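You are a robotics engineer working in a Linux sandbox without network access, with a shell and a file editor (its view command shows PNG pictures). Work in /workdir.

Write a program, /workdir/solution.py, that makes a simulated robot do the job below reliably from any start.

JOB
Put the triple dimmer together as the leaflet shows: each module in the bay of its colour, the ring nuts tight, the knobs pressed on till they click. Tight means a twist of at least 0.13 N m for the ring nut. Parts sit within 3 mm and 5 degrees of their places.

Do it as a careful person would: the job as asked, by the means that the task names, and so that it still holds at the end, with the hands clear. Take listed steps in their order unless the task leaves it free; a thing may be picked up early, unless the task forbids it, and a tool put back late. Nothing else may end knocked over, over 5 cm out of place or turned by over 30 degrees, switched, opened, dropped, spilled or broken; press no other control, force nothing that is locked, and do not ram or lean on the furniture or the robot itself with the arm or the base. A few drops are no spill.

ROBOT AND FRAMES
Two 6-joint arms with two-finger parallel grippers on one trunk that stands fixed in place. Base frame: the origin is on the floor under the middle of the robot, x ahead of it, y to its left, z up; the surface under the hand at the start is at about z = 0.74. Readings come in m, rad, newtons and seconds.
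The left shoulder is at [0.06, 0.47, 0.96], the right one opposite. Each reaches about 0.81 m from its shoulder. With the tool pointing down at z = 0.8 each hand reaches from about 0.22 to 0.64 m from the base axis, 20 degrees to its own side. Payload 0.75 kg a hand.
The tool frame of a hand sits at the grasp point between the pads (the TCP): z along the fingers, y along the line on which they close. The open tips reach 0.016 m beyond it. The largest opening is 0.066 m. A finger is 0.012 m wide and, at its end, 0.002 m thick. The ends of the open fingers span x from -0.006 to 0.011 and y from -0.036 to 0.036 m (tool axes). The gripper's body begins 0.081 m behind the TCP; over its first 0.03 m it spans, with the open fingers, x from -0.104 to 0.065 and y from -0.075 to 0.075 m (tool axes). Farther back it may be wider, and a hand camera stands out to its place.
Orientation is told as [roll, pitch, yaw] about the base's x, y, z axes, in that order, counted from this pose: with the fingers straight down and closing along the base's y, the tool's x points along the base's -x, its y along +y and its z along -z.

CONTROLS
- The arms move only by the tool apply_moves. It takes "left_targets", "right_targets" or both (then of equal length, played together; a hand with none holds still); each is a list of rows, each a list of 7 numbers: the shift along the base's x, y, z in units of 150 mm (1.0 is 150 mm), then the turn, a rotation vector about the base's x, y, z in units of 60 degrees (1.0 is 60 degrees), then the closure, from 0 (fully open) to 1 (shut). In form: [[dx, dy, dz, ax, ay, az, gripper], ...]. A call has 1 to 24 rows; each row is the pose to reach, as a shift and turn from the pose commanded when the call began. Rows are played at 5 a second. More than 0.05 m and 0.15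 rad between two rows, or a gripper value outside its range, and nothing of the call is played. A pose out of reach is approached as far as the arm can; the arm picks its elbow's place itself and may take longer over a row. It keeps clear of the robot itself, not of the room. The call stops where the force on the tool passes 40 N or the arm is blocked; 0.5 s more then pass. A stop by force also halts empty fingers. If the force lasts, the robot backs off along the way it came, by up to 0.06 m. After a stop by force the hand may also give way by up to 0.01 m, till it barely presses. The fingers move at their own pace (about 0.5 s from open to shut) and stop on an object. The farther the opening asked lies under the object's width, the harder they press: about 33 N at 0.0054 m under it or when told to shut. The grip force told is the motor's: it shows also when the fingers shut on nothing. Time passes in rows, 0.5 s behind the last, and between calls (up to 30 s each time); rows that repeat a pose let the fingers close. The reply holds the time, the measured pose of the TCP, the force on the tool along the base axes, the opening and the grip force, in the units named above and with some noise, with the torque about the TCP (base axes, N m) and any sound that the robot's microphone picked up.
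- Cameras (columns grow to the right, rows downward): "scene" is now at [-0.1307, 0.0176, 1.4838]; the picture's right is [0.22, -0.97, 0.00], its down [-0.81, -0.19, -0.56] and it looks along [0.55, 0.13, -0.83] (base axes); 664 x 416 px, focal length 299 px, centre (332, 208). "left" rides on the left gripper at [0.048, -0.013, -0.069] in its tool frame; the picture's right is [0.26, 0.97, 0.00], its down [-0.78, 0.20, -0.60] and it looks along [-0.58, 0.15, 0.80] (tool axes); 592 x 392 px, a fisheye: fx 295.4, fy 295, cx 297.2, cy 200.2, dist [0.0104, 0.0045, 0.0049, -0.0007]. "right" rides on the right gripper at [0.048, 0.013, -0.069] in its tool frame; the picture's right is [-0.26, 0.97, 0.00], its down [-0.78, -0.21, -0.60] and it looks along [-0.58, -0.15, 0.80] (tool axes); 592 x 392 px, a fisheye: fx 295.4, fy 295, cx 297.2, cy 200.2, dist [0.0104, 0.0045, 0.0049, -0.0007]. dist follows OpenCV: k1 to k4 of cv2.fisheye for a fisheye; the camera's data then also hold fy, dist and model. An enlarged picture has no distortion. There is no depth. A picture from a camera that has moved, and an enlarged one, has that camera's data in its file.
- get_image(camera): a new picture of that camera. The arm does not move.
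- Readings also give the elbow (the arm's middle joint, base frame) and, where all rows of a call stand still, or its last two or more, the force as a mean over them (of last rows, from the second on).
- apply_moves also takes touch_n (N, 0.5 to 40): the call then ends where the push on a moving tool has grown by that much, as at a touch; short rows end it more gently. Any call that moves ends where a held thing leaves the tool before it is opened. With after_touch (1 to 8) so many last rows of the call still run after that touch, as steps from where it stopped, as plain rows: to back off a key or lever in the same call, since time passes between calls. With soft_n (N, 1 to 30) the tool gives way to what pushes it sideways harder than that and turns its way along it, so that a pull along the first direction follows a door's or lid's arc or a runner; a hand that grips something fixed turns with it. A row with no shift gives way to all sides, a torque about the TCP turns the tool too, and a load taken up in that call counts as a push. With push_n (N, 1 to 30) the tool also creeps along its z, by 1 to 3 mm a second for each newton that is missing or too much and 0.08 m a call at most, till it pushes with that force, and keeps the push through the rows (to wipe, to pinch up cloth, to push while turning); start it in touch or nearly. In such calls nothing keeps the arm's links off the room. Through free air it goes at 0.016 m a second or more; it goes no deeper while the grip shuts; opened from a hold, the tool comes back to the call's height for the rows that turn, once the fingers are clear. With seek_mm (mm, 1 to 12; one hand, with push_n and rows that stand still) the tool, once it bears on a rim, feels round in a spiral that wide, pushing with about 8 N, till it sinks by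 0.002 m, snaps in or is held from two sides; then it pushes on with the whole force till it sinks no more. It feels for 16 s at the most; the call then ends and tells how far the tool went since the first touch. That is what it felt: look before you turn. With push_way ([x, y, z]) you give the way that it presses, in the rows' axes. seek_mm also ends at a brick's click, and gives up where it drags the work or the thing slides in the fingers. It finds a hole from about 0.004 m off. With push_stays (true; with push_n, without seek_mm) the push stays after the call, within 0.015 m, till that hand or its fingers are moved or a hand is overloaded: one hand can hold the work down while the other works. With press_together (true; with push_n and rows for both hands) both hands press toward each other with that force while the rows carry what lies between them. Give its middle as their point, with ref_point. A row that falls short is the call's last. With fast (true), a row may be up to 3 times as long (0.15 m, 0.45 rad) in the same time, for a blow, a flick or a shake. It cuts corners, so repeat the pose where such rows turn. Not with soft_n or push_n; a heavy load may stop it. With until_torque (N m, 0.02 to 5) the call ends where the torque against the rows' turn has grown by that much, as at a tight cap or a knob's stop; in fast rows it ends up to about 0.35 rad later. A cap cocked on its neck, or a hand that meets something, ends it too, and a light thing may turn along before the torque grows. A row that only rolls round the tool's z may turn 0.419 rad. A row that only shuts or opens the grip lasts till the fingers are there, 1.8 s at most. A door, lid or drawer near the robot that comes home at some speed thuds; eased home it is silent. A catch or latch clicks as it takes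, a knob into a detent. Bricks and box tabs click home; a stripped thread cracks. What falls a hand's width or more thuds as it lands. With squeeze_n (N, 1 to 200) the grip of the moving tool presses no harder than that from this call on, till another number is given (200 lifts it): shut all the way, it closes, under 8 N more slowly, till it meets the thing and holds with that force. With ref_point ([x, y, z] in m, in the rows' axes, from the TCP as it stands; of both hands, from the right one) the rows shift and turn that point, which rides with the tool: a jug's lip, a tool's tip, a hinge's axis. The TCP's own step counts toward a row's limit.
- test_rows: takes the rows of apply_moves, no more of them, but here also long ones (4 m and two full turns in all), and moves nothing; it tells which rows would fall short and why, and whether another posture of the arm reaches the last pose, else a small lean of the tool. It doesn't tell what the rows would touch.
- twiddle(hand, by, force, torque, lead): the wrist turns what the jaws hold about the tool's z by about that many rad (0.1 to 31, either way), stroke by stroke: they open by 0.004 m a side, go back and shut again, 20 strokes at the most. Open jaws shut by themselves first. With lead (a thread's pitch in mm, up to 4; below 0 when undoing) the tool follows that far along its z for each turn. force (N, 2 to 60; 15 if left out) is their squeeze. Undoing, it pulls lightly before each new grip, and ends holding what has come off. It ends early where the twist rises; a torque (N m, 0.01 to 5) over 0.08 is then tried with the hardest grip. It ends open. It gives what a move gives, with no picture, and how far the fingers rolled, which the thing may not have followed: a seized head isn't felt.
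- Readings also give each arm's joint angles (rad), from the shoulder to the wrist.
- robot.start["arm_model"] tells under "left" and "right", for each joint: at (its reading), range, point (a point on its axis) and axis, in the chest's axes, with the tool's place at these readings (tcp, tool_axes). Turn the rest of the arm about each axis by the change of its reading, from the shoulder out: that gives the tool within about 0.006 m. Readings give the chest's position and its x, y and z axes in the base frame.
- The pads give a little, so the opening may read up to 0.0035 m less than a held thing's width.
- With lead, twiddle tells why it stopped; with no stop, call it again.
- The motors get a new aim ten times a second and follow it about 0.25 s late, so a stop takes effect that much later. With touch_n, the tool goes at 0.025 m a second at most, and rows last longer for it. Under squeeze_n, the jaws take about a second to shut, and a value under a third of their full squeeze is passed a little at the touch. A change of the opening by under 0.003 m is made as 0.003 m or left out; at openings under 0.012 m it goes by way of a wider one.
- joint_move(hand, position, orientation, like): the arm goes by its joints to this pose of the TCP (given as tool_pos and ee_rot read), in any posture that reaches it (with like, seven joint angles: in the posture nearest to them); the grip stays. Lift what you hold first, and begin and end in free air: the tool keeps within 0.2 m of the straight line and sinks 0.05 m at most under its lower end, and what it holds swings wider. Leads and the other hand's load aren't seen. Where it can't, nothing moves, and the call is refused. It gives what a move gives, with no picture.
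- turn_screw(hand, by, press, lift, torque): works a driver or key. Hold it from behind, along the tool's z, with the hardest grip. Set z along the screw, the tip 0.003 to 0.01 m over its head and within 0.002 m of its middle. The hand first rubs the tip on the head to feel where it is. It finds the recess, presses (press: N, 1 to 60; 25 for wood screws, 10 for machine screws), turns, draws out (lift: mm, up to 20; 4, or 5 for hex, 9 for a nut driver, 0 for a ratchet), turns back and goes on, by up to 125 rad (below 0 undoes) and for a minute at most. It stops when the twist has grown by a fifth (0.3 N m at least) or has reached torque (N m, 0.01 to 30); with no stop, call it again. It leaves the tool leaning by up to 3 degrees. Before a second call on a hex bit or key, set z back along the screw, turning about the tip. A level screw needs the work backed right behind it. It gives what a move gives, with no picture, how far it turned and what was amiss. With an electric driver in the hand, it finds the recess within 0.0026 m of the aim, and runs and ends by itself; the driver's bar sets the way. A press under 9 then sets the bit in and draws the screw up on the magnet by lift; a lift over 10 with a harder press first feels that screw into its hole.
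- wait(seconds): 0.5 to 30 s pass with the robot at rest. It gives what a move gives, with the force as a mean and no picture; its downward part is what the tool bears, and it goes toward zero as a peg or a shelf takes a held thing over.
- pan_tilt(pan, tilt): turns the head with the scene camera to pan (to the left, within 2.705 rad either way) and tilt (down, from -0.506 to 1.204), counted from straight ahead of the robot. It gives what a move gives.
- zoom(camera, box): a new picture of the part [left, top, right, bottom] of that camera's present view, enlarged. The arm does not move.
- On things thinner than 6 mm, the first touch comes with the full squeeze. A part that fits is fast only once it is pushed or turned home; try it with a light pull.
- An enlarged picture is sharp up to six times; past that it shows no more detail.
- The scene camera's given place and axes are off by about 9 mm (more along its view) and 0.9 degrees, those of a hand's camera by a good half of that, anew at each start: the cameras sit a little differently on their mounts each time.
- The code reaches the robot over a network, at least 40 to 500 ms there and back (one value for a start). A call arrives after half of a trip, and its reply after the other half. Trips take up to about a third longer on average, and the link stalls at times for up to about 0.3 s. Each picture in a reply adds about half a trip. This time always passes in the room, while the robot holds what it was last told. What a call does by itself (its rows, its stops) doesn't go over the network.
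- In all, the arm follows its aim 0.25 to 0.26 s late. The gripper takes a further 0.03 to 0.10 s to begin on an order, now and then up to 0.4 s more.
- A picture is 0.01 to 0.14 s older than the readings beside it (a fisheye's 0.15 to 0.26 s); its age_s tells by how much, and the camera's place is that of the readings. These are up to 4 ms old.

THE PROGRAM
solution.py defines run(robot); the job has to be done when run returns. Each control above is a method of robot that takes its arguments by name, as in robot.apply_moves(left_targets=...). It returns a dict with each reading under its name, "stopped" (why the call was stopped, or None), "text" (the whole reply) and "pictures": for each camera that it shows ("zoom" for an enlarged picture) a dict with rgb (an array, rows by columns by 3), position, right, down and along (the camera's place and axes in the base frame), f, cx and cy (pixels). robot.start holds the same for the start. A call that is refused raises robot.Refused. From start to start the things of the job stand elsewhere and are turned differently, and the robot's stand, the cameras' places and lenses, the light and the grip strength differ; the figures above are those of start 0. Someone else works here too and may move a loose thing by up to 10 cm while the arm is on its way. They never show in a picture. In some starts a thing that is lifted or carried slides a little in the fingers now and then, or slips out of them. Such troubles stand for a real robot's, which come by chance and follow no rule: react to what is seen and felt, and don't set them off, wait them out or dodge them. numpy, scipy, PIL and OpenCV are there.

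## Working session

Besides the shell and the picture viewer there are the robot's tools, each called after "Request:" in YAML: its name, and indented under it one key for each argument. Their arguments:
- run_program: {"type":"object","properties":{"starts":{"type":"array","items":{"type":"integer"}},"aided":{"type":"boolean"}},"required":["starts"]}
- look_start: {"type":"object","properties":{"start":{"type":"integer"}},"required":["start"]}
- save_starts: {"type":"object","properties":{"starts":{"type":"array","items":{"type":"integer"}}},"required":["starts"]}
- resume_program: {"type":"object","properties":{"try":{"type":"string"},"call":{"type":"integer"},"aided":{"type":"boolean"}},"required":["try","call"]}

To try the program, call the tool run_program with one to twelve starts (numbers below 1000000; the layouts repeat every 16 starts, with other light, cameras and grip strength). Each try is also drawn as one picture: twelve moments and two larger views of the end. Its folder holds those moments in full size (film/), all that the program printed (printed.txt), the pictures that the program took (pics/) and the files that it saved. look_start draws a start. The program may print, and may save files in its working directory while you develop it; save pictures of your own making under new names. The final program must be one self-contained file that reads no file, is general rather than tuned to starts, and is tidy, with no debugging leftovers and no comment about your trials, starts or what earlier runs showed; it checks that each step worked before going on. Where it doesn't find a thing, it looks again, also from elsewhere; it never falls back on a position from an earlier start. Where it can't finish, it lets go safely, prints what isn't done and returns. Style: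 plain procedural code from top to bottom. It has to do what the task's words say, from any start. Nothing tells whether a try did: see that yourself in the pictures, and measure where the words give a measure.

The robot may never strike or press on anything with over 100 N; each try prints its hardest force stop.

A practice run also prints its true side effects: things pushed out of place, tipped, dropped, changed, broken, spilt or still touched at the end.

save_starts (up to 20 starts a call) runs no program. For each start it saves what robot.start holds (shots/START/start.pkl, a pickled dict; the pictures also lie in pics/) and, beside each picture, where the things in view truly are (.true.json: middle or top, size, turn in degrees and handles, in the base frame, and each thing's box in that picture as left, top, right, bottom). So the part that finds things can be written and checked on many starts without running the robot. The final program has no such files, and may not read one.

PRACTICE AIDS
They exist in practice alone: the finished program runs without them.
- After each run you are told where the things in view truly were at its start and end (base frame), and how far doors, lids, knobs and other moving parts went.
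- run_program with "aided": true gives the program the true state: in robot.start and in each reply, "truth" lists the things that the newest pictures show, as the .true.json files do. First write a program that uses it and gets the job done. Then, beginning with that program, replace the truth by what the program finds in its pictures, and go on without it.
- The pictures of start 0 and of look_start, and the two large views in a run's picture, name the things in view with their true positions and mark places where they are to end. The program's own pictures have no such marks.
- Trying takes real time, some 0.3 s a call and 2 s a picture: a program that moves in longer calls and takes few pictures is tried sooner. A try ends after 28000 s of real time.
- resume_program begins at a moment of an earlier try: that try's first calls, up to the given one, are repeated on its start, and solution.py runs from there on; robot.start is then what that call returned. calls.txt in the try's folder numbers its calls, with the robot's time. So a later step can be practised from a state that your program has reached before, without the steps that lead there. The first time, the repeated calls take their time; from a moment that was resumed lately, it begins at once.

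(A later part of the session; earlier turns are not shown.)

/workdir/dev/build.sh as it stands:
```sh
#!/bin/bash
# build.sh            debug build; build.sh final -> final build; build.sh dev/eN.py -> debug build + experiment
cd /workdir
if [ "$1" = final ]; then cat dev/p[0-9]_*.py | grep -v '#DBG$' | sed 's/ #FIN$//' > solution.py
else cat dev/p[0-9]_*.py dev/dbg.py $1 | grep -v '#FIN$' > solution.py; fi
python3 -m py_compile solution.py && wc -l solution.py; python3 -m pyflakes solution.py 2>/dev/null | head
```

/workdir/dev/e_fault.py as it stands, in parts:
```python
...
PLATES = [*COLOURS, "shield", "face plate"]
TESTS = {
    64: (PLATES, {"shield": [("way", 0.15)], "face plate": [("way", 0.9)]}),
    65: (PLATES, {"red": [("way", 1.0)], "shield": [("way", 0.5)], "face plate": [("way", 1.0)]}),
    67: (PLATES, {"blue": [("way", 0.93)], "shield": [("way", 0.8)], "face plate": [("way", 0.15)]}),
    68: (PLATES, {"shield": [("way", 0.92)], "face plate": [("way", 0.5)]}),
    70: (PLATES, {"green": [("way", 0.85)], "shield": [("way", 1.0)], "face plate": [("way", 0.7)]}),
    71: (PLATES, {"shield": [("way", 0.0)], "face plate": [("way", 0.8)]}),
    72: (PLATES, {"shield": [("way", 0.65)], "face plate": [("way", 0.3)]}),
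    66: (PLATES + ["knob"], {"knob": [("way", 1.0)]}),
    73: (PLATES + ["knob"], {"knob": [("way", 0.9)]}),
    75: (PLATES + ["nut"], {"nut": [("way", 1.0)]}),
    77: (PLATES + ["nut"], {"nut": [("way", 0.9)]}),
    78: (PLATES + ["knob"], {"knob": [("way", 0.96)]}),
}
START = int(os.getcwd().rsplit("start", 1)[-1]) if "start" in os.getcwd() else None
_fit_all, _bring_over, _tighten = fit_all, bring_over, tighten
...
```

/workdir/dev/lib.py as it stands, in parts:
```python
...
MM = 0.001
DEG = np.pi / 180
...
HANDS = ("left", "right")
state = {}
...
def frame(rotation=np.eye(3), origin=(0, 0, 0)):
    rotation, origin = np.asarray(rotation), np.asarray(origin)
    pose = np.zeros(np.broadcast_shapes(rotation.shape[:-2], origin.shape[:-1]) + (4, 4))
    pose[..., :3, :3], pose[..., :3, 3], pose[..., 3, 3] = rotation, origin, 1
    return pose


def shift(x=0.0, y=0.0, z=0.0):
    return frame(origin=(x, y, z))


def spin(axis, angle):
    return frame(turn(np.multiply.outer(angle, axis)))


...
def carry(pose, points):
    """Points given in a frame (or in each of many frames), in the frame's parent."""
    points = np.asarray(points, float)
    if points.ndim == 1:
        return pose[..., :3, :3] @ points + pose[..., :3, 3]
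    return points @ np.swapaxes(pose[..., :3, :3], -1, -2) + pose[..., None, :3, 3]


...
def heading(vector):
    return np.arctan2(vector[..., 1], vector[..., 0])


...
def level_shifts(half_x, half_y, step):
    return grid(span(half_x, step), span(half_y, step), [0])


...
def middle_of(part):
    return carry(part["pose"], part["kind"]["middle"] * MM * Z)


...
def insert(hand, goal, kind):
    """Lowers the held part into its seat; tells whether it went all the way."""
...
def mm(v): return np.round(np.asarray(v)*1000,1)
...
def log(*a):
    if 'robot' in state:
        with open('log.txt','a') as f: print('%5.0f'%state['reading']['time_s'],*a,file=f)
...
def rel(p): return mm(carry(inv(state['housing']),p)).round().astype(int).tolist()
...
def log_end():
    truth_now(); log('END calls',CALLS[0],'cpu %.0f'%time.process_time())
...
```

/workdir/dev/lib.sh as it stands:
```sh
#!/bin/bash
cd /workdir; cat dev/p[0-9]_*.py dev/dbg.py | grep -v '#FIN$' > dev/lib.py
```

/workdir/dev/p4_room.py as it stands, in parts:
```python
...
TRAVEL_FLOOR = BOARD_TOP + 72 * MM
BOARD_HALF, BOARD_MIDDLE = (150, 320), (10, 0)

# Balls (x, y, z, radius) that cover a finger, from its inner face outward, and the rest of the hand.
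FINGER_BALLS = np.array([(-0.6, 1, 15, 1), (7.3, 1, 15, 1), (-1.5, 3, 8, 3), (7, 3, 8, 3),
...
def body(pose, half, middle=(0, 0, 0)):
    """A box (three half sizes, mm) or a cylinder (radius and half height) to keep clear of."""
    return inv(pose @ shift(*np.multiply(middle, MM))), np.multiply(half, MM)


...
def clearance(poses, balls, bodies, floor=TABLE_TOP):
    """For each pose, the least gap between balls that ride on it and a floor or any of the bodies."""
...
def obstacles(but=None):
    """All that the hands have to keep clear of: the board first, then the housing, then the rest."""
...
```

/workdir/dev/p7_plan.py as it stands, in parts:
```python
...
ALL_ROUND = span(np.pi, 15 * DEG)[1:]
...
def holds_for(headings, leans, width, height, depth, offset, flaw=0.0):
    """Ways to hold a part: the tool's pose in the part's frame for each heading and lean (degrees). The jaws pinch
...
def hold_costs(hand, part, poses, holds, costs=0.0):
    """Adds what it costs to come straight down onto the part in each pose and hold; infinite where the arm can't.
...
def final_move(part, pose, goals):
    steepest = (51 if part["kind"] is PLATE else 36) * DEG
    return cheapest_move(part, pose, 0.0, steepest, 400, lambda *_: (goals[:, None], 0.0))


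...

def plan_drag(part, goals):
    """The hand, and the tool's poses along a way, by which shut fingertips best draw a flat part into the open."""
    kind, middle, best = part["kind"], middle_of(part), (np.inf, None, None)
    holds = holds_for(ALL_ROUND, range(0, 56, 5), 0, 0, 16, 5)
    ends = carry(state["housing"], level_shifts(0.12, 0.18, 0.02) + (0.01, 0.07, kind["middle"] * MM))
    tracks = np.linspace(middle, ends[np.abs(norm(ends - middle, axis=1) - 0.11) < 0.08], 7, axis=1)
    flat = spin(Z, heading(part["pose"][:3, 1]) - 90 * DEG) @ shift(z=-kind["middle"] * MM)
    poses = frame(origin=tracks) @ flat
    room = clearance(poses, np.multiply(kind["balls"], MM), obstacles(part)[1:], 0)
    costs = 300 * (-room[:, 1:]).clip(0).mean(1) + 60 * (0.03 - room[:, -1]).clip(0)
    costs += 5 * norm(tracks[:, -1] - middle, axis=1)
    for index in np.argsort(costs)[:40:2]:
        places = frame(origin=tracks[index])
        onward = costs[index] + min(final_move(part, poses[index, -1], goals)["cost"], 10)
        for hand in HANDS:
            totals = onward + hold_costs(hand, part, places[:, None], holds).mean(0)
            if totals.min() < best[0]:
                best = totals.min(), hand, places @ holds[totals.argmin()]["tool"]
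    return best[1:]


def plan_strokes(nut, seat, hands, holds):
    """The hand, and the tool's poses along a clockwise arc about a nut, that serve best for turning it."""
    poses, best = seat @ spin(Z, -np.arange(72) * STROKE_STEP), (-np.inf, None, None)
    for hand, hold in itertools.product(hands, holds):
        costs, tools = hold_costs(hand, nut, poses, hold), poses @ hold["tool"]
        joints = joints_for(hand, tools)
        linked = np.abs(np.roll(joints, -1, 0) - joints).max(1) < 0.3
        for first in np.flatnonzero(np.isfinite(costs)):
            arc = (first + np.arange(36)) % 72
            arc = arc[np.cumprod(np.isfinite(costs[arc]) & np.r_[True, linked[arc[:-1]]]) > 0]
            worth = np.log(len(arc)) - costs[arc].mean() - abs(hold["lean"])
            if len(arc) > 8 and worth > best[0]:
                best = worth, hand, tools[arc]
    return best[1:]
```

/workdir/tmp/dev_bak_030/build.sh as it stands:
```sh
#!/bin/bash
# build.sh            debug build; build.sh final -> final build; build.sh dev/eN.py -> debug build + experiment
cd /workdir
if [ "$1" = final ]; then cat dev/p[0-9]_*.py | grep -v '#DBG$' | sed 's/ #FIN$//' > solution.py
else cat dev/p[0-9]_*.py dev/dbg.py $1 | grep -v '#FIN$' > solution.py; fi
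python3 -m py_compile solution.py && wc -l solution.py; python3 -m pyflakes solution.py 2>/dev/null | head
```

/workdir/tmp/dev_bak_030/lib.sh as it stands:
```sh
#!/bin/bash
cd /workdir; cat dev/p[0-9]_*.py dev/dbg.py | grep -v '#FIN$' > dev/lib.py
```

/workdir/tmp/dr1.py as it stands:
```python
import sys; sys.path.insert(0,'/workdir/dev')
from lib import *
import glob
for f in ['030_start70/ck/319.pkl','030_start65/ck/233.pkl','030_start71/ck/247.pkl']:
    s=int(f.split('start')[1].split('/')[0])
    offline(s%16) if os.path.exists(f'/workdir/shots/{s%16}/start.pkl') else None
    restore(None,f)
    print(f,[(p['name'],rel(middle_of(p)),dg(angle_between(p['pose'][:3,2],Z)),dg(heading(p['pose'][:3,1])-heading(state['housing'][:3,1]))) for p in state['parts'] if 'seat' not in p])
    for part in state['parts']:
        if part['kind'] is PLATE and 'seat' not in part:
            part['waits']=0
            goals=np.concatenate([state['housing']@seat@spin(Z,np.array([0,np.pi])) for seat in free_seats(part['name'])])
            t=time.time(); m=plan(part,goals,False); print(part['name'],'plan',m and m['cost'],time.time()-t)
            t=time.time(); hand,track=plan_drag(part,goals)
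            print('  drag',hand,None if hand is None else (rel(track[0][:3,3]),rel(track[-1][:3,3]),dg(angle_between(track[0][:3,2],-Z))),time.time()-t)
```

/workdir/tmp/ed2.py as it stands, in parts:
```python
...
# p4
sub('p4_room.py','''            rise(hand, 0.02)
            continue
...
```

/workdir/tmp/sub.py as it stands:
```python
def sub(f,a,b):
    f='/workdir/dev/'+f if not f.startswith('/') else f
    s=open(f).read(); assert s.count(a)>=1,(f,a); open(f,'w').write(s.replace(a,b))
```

```bash
cd /workdir && python3 - <<'EOF'
import sys; sys.path.insert(0,'tmp')
from sub import sub
s=open('dev/p7_plan.py').read()
a=s.index('def plan_drag'); b=s.index('def plan_strokes')
s=s[:a]+'''def plan_drag(part, goals):
    """The hand, and the tool's poses along a way, by which shut fingertips best draw a flat part into the open."""
    kind, middle, best = part["kind"], middle_of(part), (np.inf, None, None)
    holds = holds_for(ALL_ROUND, range(0, 56, 10), 0, 0, 16, 5)
    ends = carry(state["housing"], level_shifts(0.12, 0.2, 0.02) + (0.01, 0.05, kind["middle"] * MM))
    tracks = np.linspace(middle, ends[np.abs(norm(ends - middle, axis=1) - 0.11) < 0.08], 7, axis=1)
    poses = frame(origin=tracks) @ spin(Z, heading(part["pose"][:3, 1]) - 90 * DEG) @ shift(z=-kind["middle"] * MM)
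    rack = body(state["housing"], *PLATE_RACK)
    room = clearance(poses, np.multiply(kind["balls"], MM), [rack, *obstacles(part)[1:]], 0)
    costs = 500 * (-room[:, 1:]).clip(0).mean(1) + 100 * (0.02 - room[:, -1]).clip(0)
    costs += 5 * norm(tracks[:, -1] - middle, axis=1)
    for index in np.argsort(costs)[:24]:
        places = frame(origin=tracks[index])
        onward = costs[index] + min(final_move(part, poses[index, -1], goals)["cost"], 8)
        log("   cand", rel(tracks[index, -1]), mm(room[index]), costs[index], onward) #DBG
        for hand in HANDS if onward < best[0] else ():
            totals = onward + hold_costs(hand, part, places[:, None], holds).mean(0)
            if totals.min() < best[0]:
                best = totals.min(), hand, places @ holds[totals.argmin()]["tool"]
    return best[1:]


'''+s[b:]
open('dev/p7_plan.py','w').write(s)
sub('p4_room.py','BOARD_HALF, BOARD_MIDDLE = (150, 320), (10, 0)\n','BOARD_HALF, BOARD_MIDDLE = (150, 320), (10, 0)\nPLATE_RACK = (100, 30, 5), (15, -225, 5)\n')
EOF
dev/lib.sh; sed -i 's/^import glob/import glob, lib\nlib.log=print/' tmp/dr1.py; python3 tmp/dr1.py | cut -c1-150 | grep -v "^030" | head -90
```

```text
shield plan None 0.027677059173583984
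   cand [-90, 30, 2] [-2.4  3.2  9.1 12.8 16.4 19.2 22.7] 0.18523394909011004 4.58890449820654
   cand [-110, -10, 2] [-2.4  4.  10.8 17.7 24.6 31.5 38.4] 0.2137125811476106 4.321699178493542
   cand [-110, 10, 2] [-2.4  4.7 11.8 18.9 26.  33.1 40.3] 0.21391294655982357 4.30984095098435
   cand [-110, -30, 2] [-2.4  3.8 10.8 17.7 24.6 31.5 38.8] 0.25610034356798905 4.380755029375409
   cand [-110, 30, 2] [-2.4  6.  14.5 22.8 29.5 35.9 42.7] 0.2566016953783391 4.345857099534534
   cand [-90, 50, 2] [-2.4  5.3  9.2 12.1 15.5 19.1 21.9] 0.2727586795331167 4.6700645696732135
   cand [-90, -30, 2] [-2.4  0.5  4.1  7.7 11.3 14.9 19.1] 0.2757505297446759 4.722564869294177
   cand [-110, -50, 2] [-2.4  3.8 10.8 17.7 25.5 32.4 39.3] 0.32481025939848335 4.471285038479016
   cand [-110, 50, 2] [-2.4  7.8 15.9 22.  28.9 35.8 41.9] 0.32546906371600043 4.411389585893847
   cand [-90, -50, 2] [-2.4  0.5  4.1  7.7 12.1 15.7 19.3] 0.33936801873503786 4.813200862591511
   cand [-90, -70, 2] [-2.4  0.5  4.1  8.5 12.1 16.6 20.2] 0.3659005453259911 4.8840266638750105
   cand [-90, 70, 2] [-2.4  5.6  8.8 12.  15.3 18.3 21.8] 0.3667192095129207 4.607468695427572
   cand [-110, -70, 2] [-2.4  3.8 10.8 18.5 25.5 33.2 38.8] 0.4067136870642273 4.584299962509888
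   cand [-110, 70, 2] [-2.4  9.  15.3 22.  28.4 34.9 41.5] 0.4074503562414714 4.504340958590185
   cand [-90, 90, 2] [-2.4  5.6  8.4 12.  14.7 17.5 21. ] 0.4632155653590597 4.889089363232558
   cand [-110, 90, 2] [-2.4  9.  15.  21.9 28.  34.1 29.6] 0.49608615599151107 4.626050334510474
   cand [-90, 110, 2] [-2.4  5.6  8.4 11.1 14.1 17.4 20.2] 0.5609405862977339 5.380709871743051
   cand [-90, -90, 2] [-2.4  0.5  4.9  8.5 13.  16.6 18.7] 0.5928901694317675 5.253554005638357
   cand [-110, -90, 2] [-2.4  3.8 11.6 18.5 26.3 33.3 18.9] 0.6065796799643138 4.832294399048019
   cand [-90, 130, 2] [-2.4  5.6  8.4 11.1 13.8 16.6 19.3] 0.7295239706100808 5.216507232333237
   cand [-90, 150, 2] [-2.4  5.   7.7 10.4 13.1 15.8 18.5] 0.9052778452486094 5.107480454036775
   cand [-90, 170, 2] [-2.4  4.8  7.5 10.2 13.  15.7 18.4] 1.0130894642842627 5.17457273225322
   cand [-110, 110, 2] [-2.4  9.  15.  21.1 27.4 32.3 14.7] 1.119016273052159 5.262407455284252
   cand [-110, 130, 2] [-2.4  8.9 15.  21.1 27.2 21.4  9.7] 1.7154380192702565 5.813007824960487
  drag left ([-67, -1, 20], [-109, 9, 18], np.float64(10.0)) 5.744588375091553
face plate plan 3.1414976431048274 0.01592731475830078
   cand [90, -50, 2] [-14.3 -15.4 -16.4 -16.6  -0.8  17.3  20.9] 4.984396657534044 12.984396657534045
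   cand [110, -50, 2] [-14.3 -15.4 -16.4 -16.6  -0.8  28.7  40.9] 5.002399563825316 13.002399563825316
   cand [130, -50, 2] [-14.3 -15.4 -16.4 -16.6  -0.7  28.7  29. ] 5.02029298805675 13.020292988056749
   cand [90, -70, 2] [-14.3 -15.4 -16.4 -16.6 -14.1  11.9  20.9] 5.996467230247916 13.996467230247916
   cand [110, -70, 2] [-14.3 -15.4 -16.4 -16.6 -14.   12.   38.1] 6.0061597626336045 14.006159762633605
   cand [130, -70, 2] [-14.3 -15.4 -16.4 -16.6 -14.   12.   30. ] 6.037843720810031 14.03784372081003
   cand [110, -90, 2] [-14.3 -15.4 -16.4 -16.6 -15.6  -4.6  18.1] 6.618962099688783 14.618962099688783
   cand [90, -90, 2] [-14.3 -15.4 -16.4 -16.6 -15.6  -4.8  17.9] 6.619088095810414 14.619088095810415
   cand [130, -90, 2] [-14.3 -15.4 -16.4 -16.6 -15.6  -4.6  18.1] 6.654712951538871 14.65471295153887
   cand [70, -50, 2] [-14.3 -15.4 -16.4 -16.6  -0.8   0.6   1. ] 6.879497830819926 14.879497830819925
   cand [70, -70, 2] [-14.3 -15.4 -16.4 -16.6 -14.1   0.6   0.9] 7.896915089223317 15.896915089223317
   cand [70, -90, 2] [-14.3 -15.4 -16.4 -16.6 -15.6  -4.8   1. ] 8.303830809580326 16.303830809580326
   cand [70, -110, 2] [-14.3 -15.4 -16.4 -16.6 -15.6 -14.5  -2.1] 9.495457892734505 17.495457892734507
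   cand [90, -110, 2] [-14.3 -15.4 -16.4 -16.6 -15.6 -14.5  -2.1] 9.505948026019102 17.5059480260191
   cand [110, -110, 2] [-14.3 -15.4 -16.4 -16.6 -15.6 -14.5  -1.9] 9.50948628270053 17.50948628270053
   cand [130, -110, 2] [-14.3 -15.4 -16.4 -16.6 -15.6 -14.5  -1.9] 9.550388113780459 17.550388113780457
   cand [50, -50, 2] [-14.3 -15.4 -16.4 -16.6 -13.  -13.3 -10.1] 10.957681323195537 18.957681323195537
   cand [70, -150, 2] [-14.3 -15.4 -16.4 -16.6 -15.6 -14.5 -13.5] 11.392776767904692 17.02054295810929
   cand [50, -150, 2] [-14.3 -15.4 -16.4 -16.6 -15.6 -14.5 -13.5] 11.402687706865514 16.434341215427427
   cand [90, -150, 2] [-14.3 -15.4 -16.4 -16.6 -15.6 -14.5 -13.5] 11.408557268796915 19.408557268796915
   cand [30, -150, 2] [-14.3 -15.4 -16.4 -16.6 -15.6 -14.5 -13.5] 11.43650426879267 16.375102210414276
   cand [110, -150, 2] [-14.3 -15.4 -16.4 -16.6 -15.6 -14.5 -13.5] 11.447252939168155 19.447252939168155
   cand [10, -150, 2] [-14.3 -15.4 -16.4 -16.6 -15.6 -14.5 -13.5] 11.489180461572893 16.383304950381124
   cand [70, -130, 2] [-14.3 -15.4 -16.4 -16.6 -15.6 -14.5 -13.5] 11.492483204849348 19.49248320484935
  drag right ([65, -229, 25], [87, -53, 19], np.float64(40.0)) 0.5951862335205078
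shield plan None 0.017467498779296875
   cand [-10, -150, 2] [-14.2 -11.  -10.5 -10.1  -9.7  -9.3  -8.9] 8.00972094476123 11.49463082728173
   cand [-30, -150, 2] [-14.2 -10.9 -10.5 -10.1  -9.7  -9.3  -8.8] 8.03194629505713 11.522633661099842
   cand [10, -150, 2] [-14.2 -11.  -10.5 -10.1  -9.7  -9.3  -8.9] 8.040736181124567 11.520819721448257
   cand [30, -150, 2] [-14.2 -11.  -10.5 -10.1  -9.7  -9.3  -8.9] 8.107416434661049 16.107416434661047
   cand [30, -130, 2] [-14.2 -11.7 -10.6 -10.2  -9.8  -9.4  -8.9] 8.155177230549366 16.155177230549366
   cand [50, -150, 2] [-14.2 -11.  -10.5 -10.1  -9.7  -9.3  -8.9] 8.189926406152455 16.189926406152455
   cand [50, -130, 2] [-14.2 -11.7 -10.6 -10.2  -9.8  -9.4  -8.9] 8.251260764610064 16.251260764610066
   cand [70, -150, 2] [-14.2 -11.  -10.5 -10.1  -9.7  -9.3  -8.9] 8.28084860770557 16.280848607705572
   cand [70, -130, 2] [-14.2 -11.7 -10.6 -10.2  -9.8  -9.4  -9. ] 8.350317092363232 16.350317092363234
   cand [90, -150, 2] [-14.2 -11.  -10.5 -10.1  -9.7  -9.3  -8.9] 8.37495424017506 16.374954240175057
   cand [-90, -130, 2] [-14.2 -11.3 -12.  -12.2 -11.  -11.4  -6.5] 8.410203985023722 11.765981511024828
   cand [-50, -130, 2] [-14.2 -11.3 -10.6 -10.2  -9.7 -10.6 -10. ] 8.413387237838103 12.14140869097587
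   cand [90, -130, 2] [-14.2 -11.7 -10.6 -10.2  -9.8  -9.4  -9. ] 8.44970342477839 16.44970342477839
   cand [110, -150, 2] [-14.2 -11.  -10.5 -10.1  -9.7  -9.3  -8.9] 8.470256477960099 12.614175979359041
   cand [110, -130, 2] [-14.2 -11.7 -10.5 -10.2  -9.8  -9.4  -9. ] 8.546825434600262 12.709576880044729
   cand [130, -150, 2] [-14.2 -11.  -10.5 -10.1  -9.7  -9.3  -8.9] 8.567241916319336 12.047153127844581
   cand [-70, -130, 2] [-14.2 -11.3 -10.6 -11.9 -11.8 -10.8  -8.6] 8.587076348843505 11.94909419125993
   cand [130, -130, 2] [-14.2 -12.1 -10.5 -10.2  -9.8  -9.4  -9. ] 8.678496441776128 12.20687713340738
   cand [-50, -150, 2] [-14.2 -10.9 -10.5 -10.1  -9.9 -11.3 -11. ] 8.689610741820578 12.120428116282927
   cand [130, -90, 2] [-14.2 -15.5 -15.1 -14.7 -14.3  -9.2  -2.5] 8.891790185825574 12.827170043548152
   cand [-110, -130, 2] [-14.2 -11.3 -12.4 -12.4 -11.8 -10.   -8.8] 8.946135569607502 12.355728613283365
   cand [-70, -150, 2] [-14.2 -10.9 -10.5  -9.5 -11.9 -11.7 -11.3] 8.960286171517975 12.339888131801647
   cand [130, -110, 2] [-14.2 -15.  -15.1 -14.7 -14.3 -13.9  -2.5] 9.240898084544796 12.91505618240338
   cand [130, -50, 2] [-14.2 -15.5 -15.1 -14.7 -14.3 -12.7  -2.5] 9.24334604104013 14.523128467534494
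  drag right ([-8, -115, 20], [-7, -150, 18], np.float64(0.0)) 2.386065721511841
face plate plan 1.3228290662750712 0.03681826591491699
   cand [110, -90, 2] [-13.6 -14.7 -15.9 -17.  -15.8  -4.6  -1.8] 8.705516436597694 16.705516436597694
   cand [110, -70, 2] [-13.6 -14.7 -15.9 -17.  -14.   -3.7  -3.2] 8.825965223593526 13.14998068733846
   cand [110, -50, 2] [-13.6 -14.7 -15.9 -17.  -10.7  -3.6  -4.2] 8.835911516473903 13.159269762017885
   cand [110, -110, 2] [-13.6 -14.7 -15.9 -17.  -15.8 -14.7  -1.9] 9.477112717028831 17.47711271702883
   cand [130, -110, 2] [-13.6 -14.7 -15.9 -17.  -15.8 -14.7  -1.9] 9.518721327614657 13.44655739034196
   cand [130, -50, 2] [-13.6 -14.7 -15.9 -17.   -0.6 -13.9 -14.8] 10.823276029834897 16.217120209810375
   cand [130, -90, 2] [-13.6 -14.7 -15.9 -17.  -15.8  -4.6 -14.8] 11.130031328539822 15.346434176135544
   cand [130, -70, 2] [-13.6 -14.7 -15.9 -17.  -14.   -5.6 -14.8] 11.152258812502653 15.808895553628705
   cand [110, -150, 2] [-13.6 -14.7 -15.9 -17.  -15.8 -14.7 -13.5] 11.418073122718251 15.809849587624338
   cand [90, -150, 2] [-13.6 -14.7 -15.9 -17.  -15.8 -14.7 -13.8] 11.432406089857611 15.960905956629102
   cand [70, -150, 2] [-13.6 -14.7 -15.9 -17.  -15.8 -14.7 -13.9] 11.437033658040408 15.9078528608654
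```

View /workdir/start0/pics/000_scene.png

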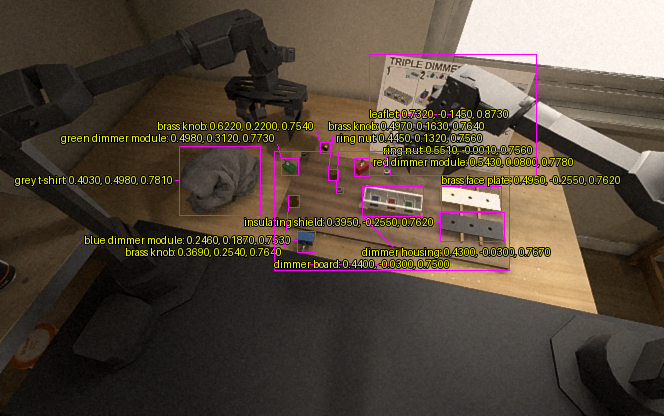

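```bash
cd /workdir && sed -i '/log("   cand"/d; s/np.argsort(costs)\[:24\]/np.argsort(costs)[:20]/' dev/p7_plan.py && python3 - <<'EOF'
s=open('/workdir/dev/e_fault.py').read()
a=s.index('TESTS = {'); b=s.index('START = ')
s=s[:a]+'''TESTS = {
    64: (PLATES, {"shield": [("way", 0.15)], "face plate": [("way", 0.9)]}),
    65: (PLATES, {"red": [("way", 1.0)], "shield": [("way", 0.5)], "face plate": [("way", 1.0)]}),
    67: (PLATES, {"blue": [("way", 0.93)], "shield": [("way", 0.8)], "face plate": [("way", 0.15)]}),
    70: (PLATES, {"green": [("way", 0.85)], "shield": [("way", 1.0)], "face plate": [("way", 0.7)]}),
    71: (PLATES, {"shield": [("way", 0.0)], "face plate": [("way", 0.8)]}),
    72: (PLATES, {"shield": [("way", 0.65)], "face plate": [("way", 0.3)]}),
    82: (PLATES, {"shield": [("way", 0.4)], "face plate": [("way", 0.6)]}),
    86: (PLATES, {"shield": [("way", 0.7)], "face plate": [("way", 0.4)]}),
    88: (PLATES, {"shield": [("way", 0.3)], "face plate": [("way", 0.8)]}),
    90: (PLATES, {"shield": [("way", 0.55)], "face plate": [("way", 0.95)]}),
    93: (PLATES, {"shield": [("way", 0.85)], "face plate": [("way", 0.5)]}),
    95: (PLATES, {"shield": [("way", 0.25)], "face plate": [("way", 0.75)]}),
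}
'''+s[b:]
s+='''

_advance, _search = advance, search


class Late(Exception):
    pass


def advance(part, aside=False):
    if state["reading"]["time_s"] > 1500:
        raise Late
    return _advance(part, aside)


def search(name):
    if state["reading"]["time_s"] > 1500:
        raise Late
    return _search(name)


def make_room():
    pass


_run2 = run


def run(robot):
    try:
        _run2(robot)
    except Late:
        log("LATE")
        log_end()
'''
open('/workdir/dev/e_fault.py','w').write(s)
EOF
rm -rf tmp/dev_bak_031; cp -r dev tmp/dev_bak_031; dev/build.sh dev/e_fault.py
```

```text
1958 solution.py
```

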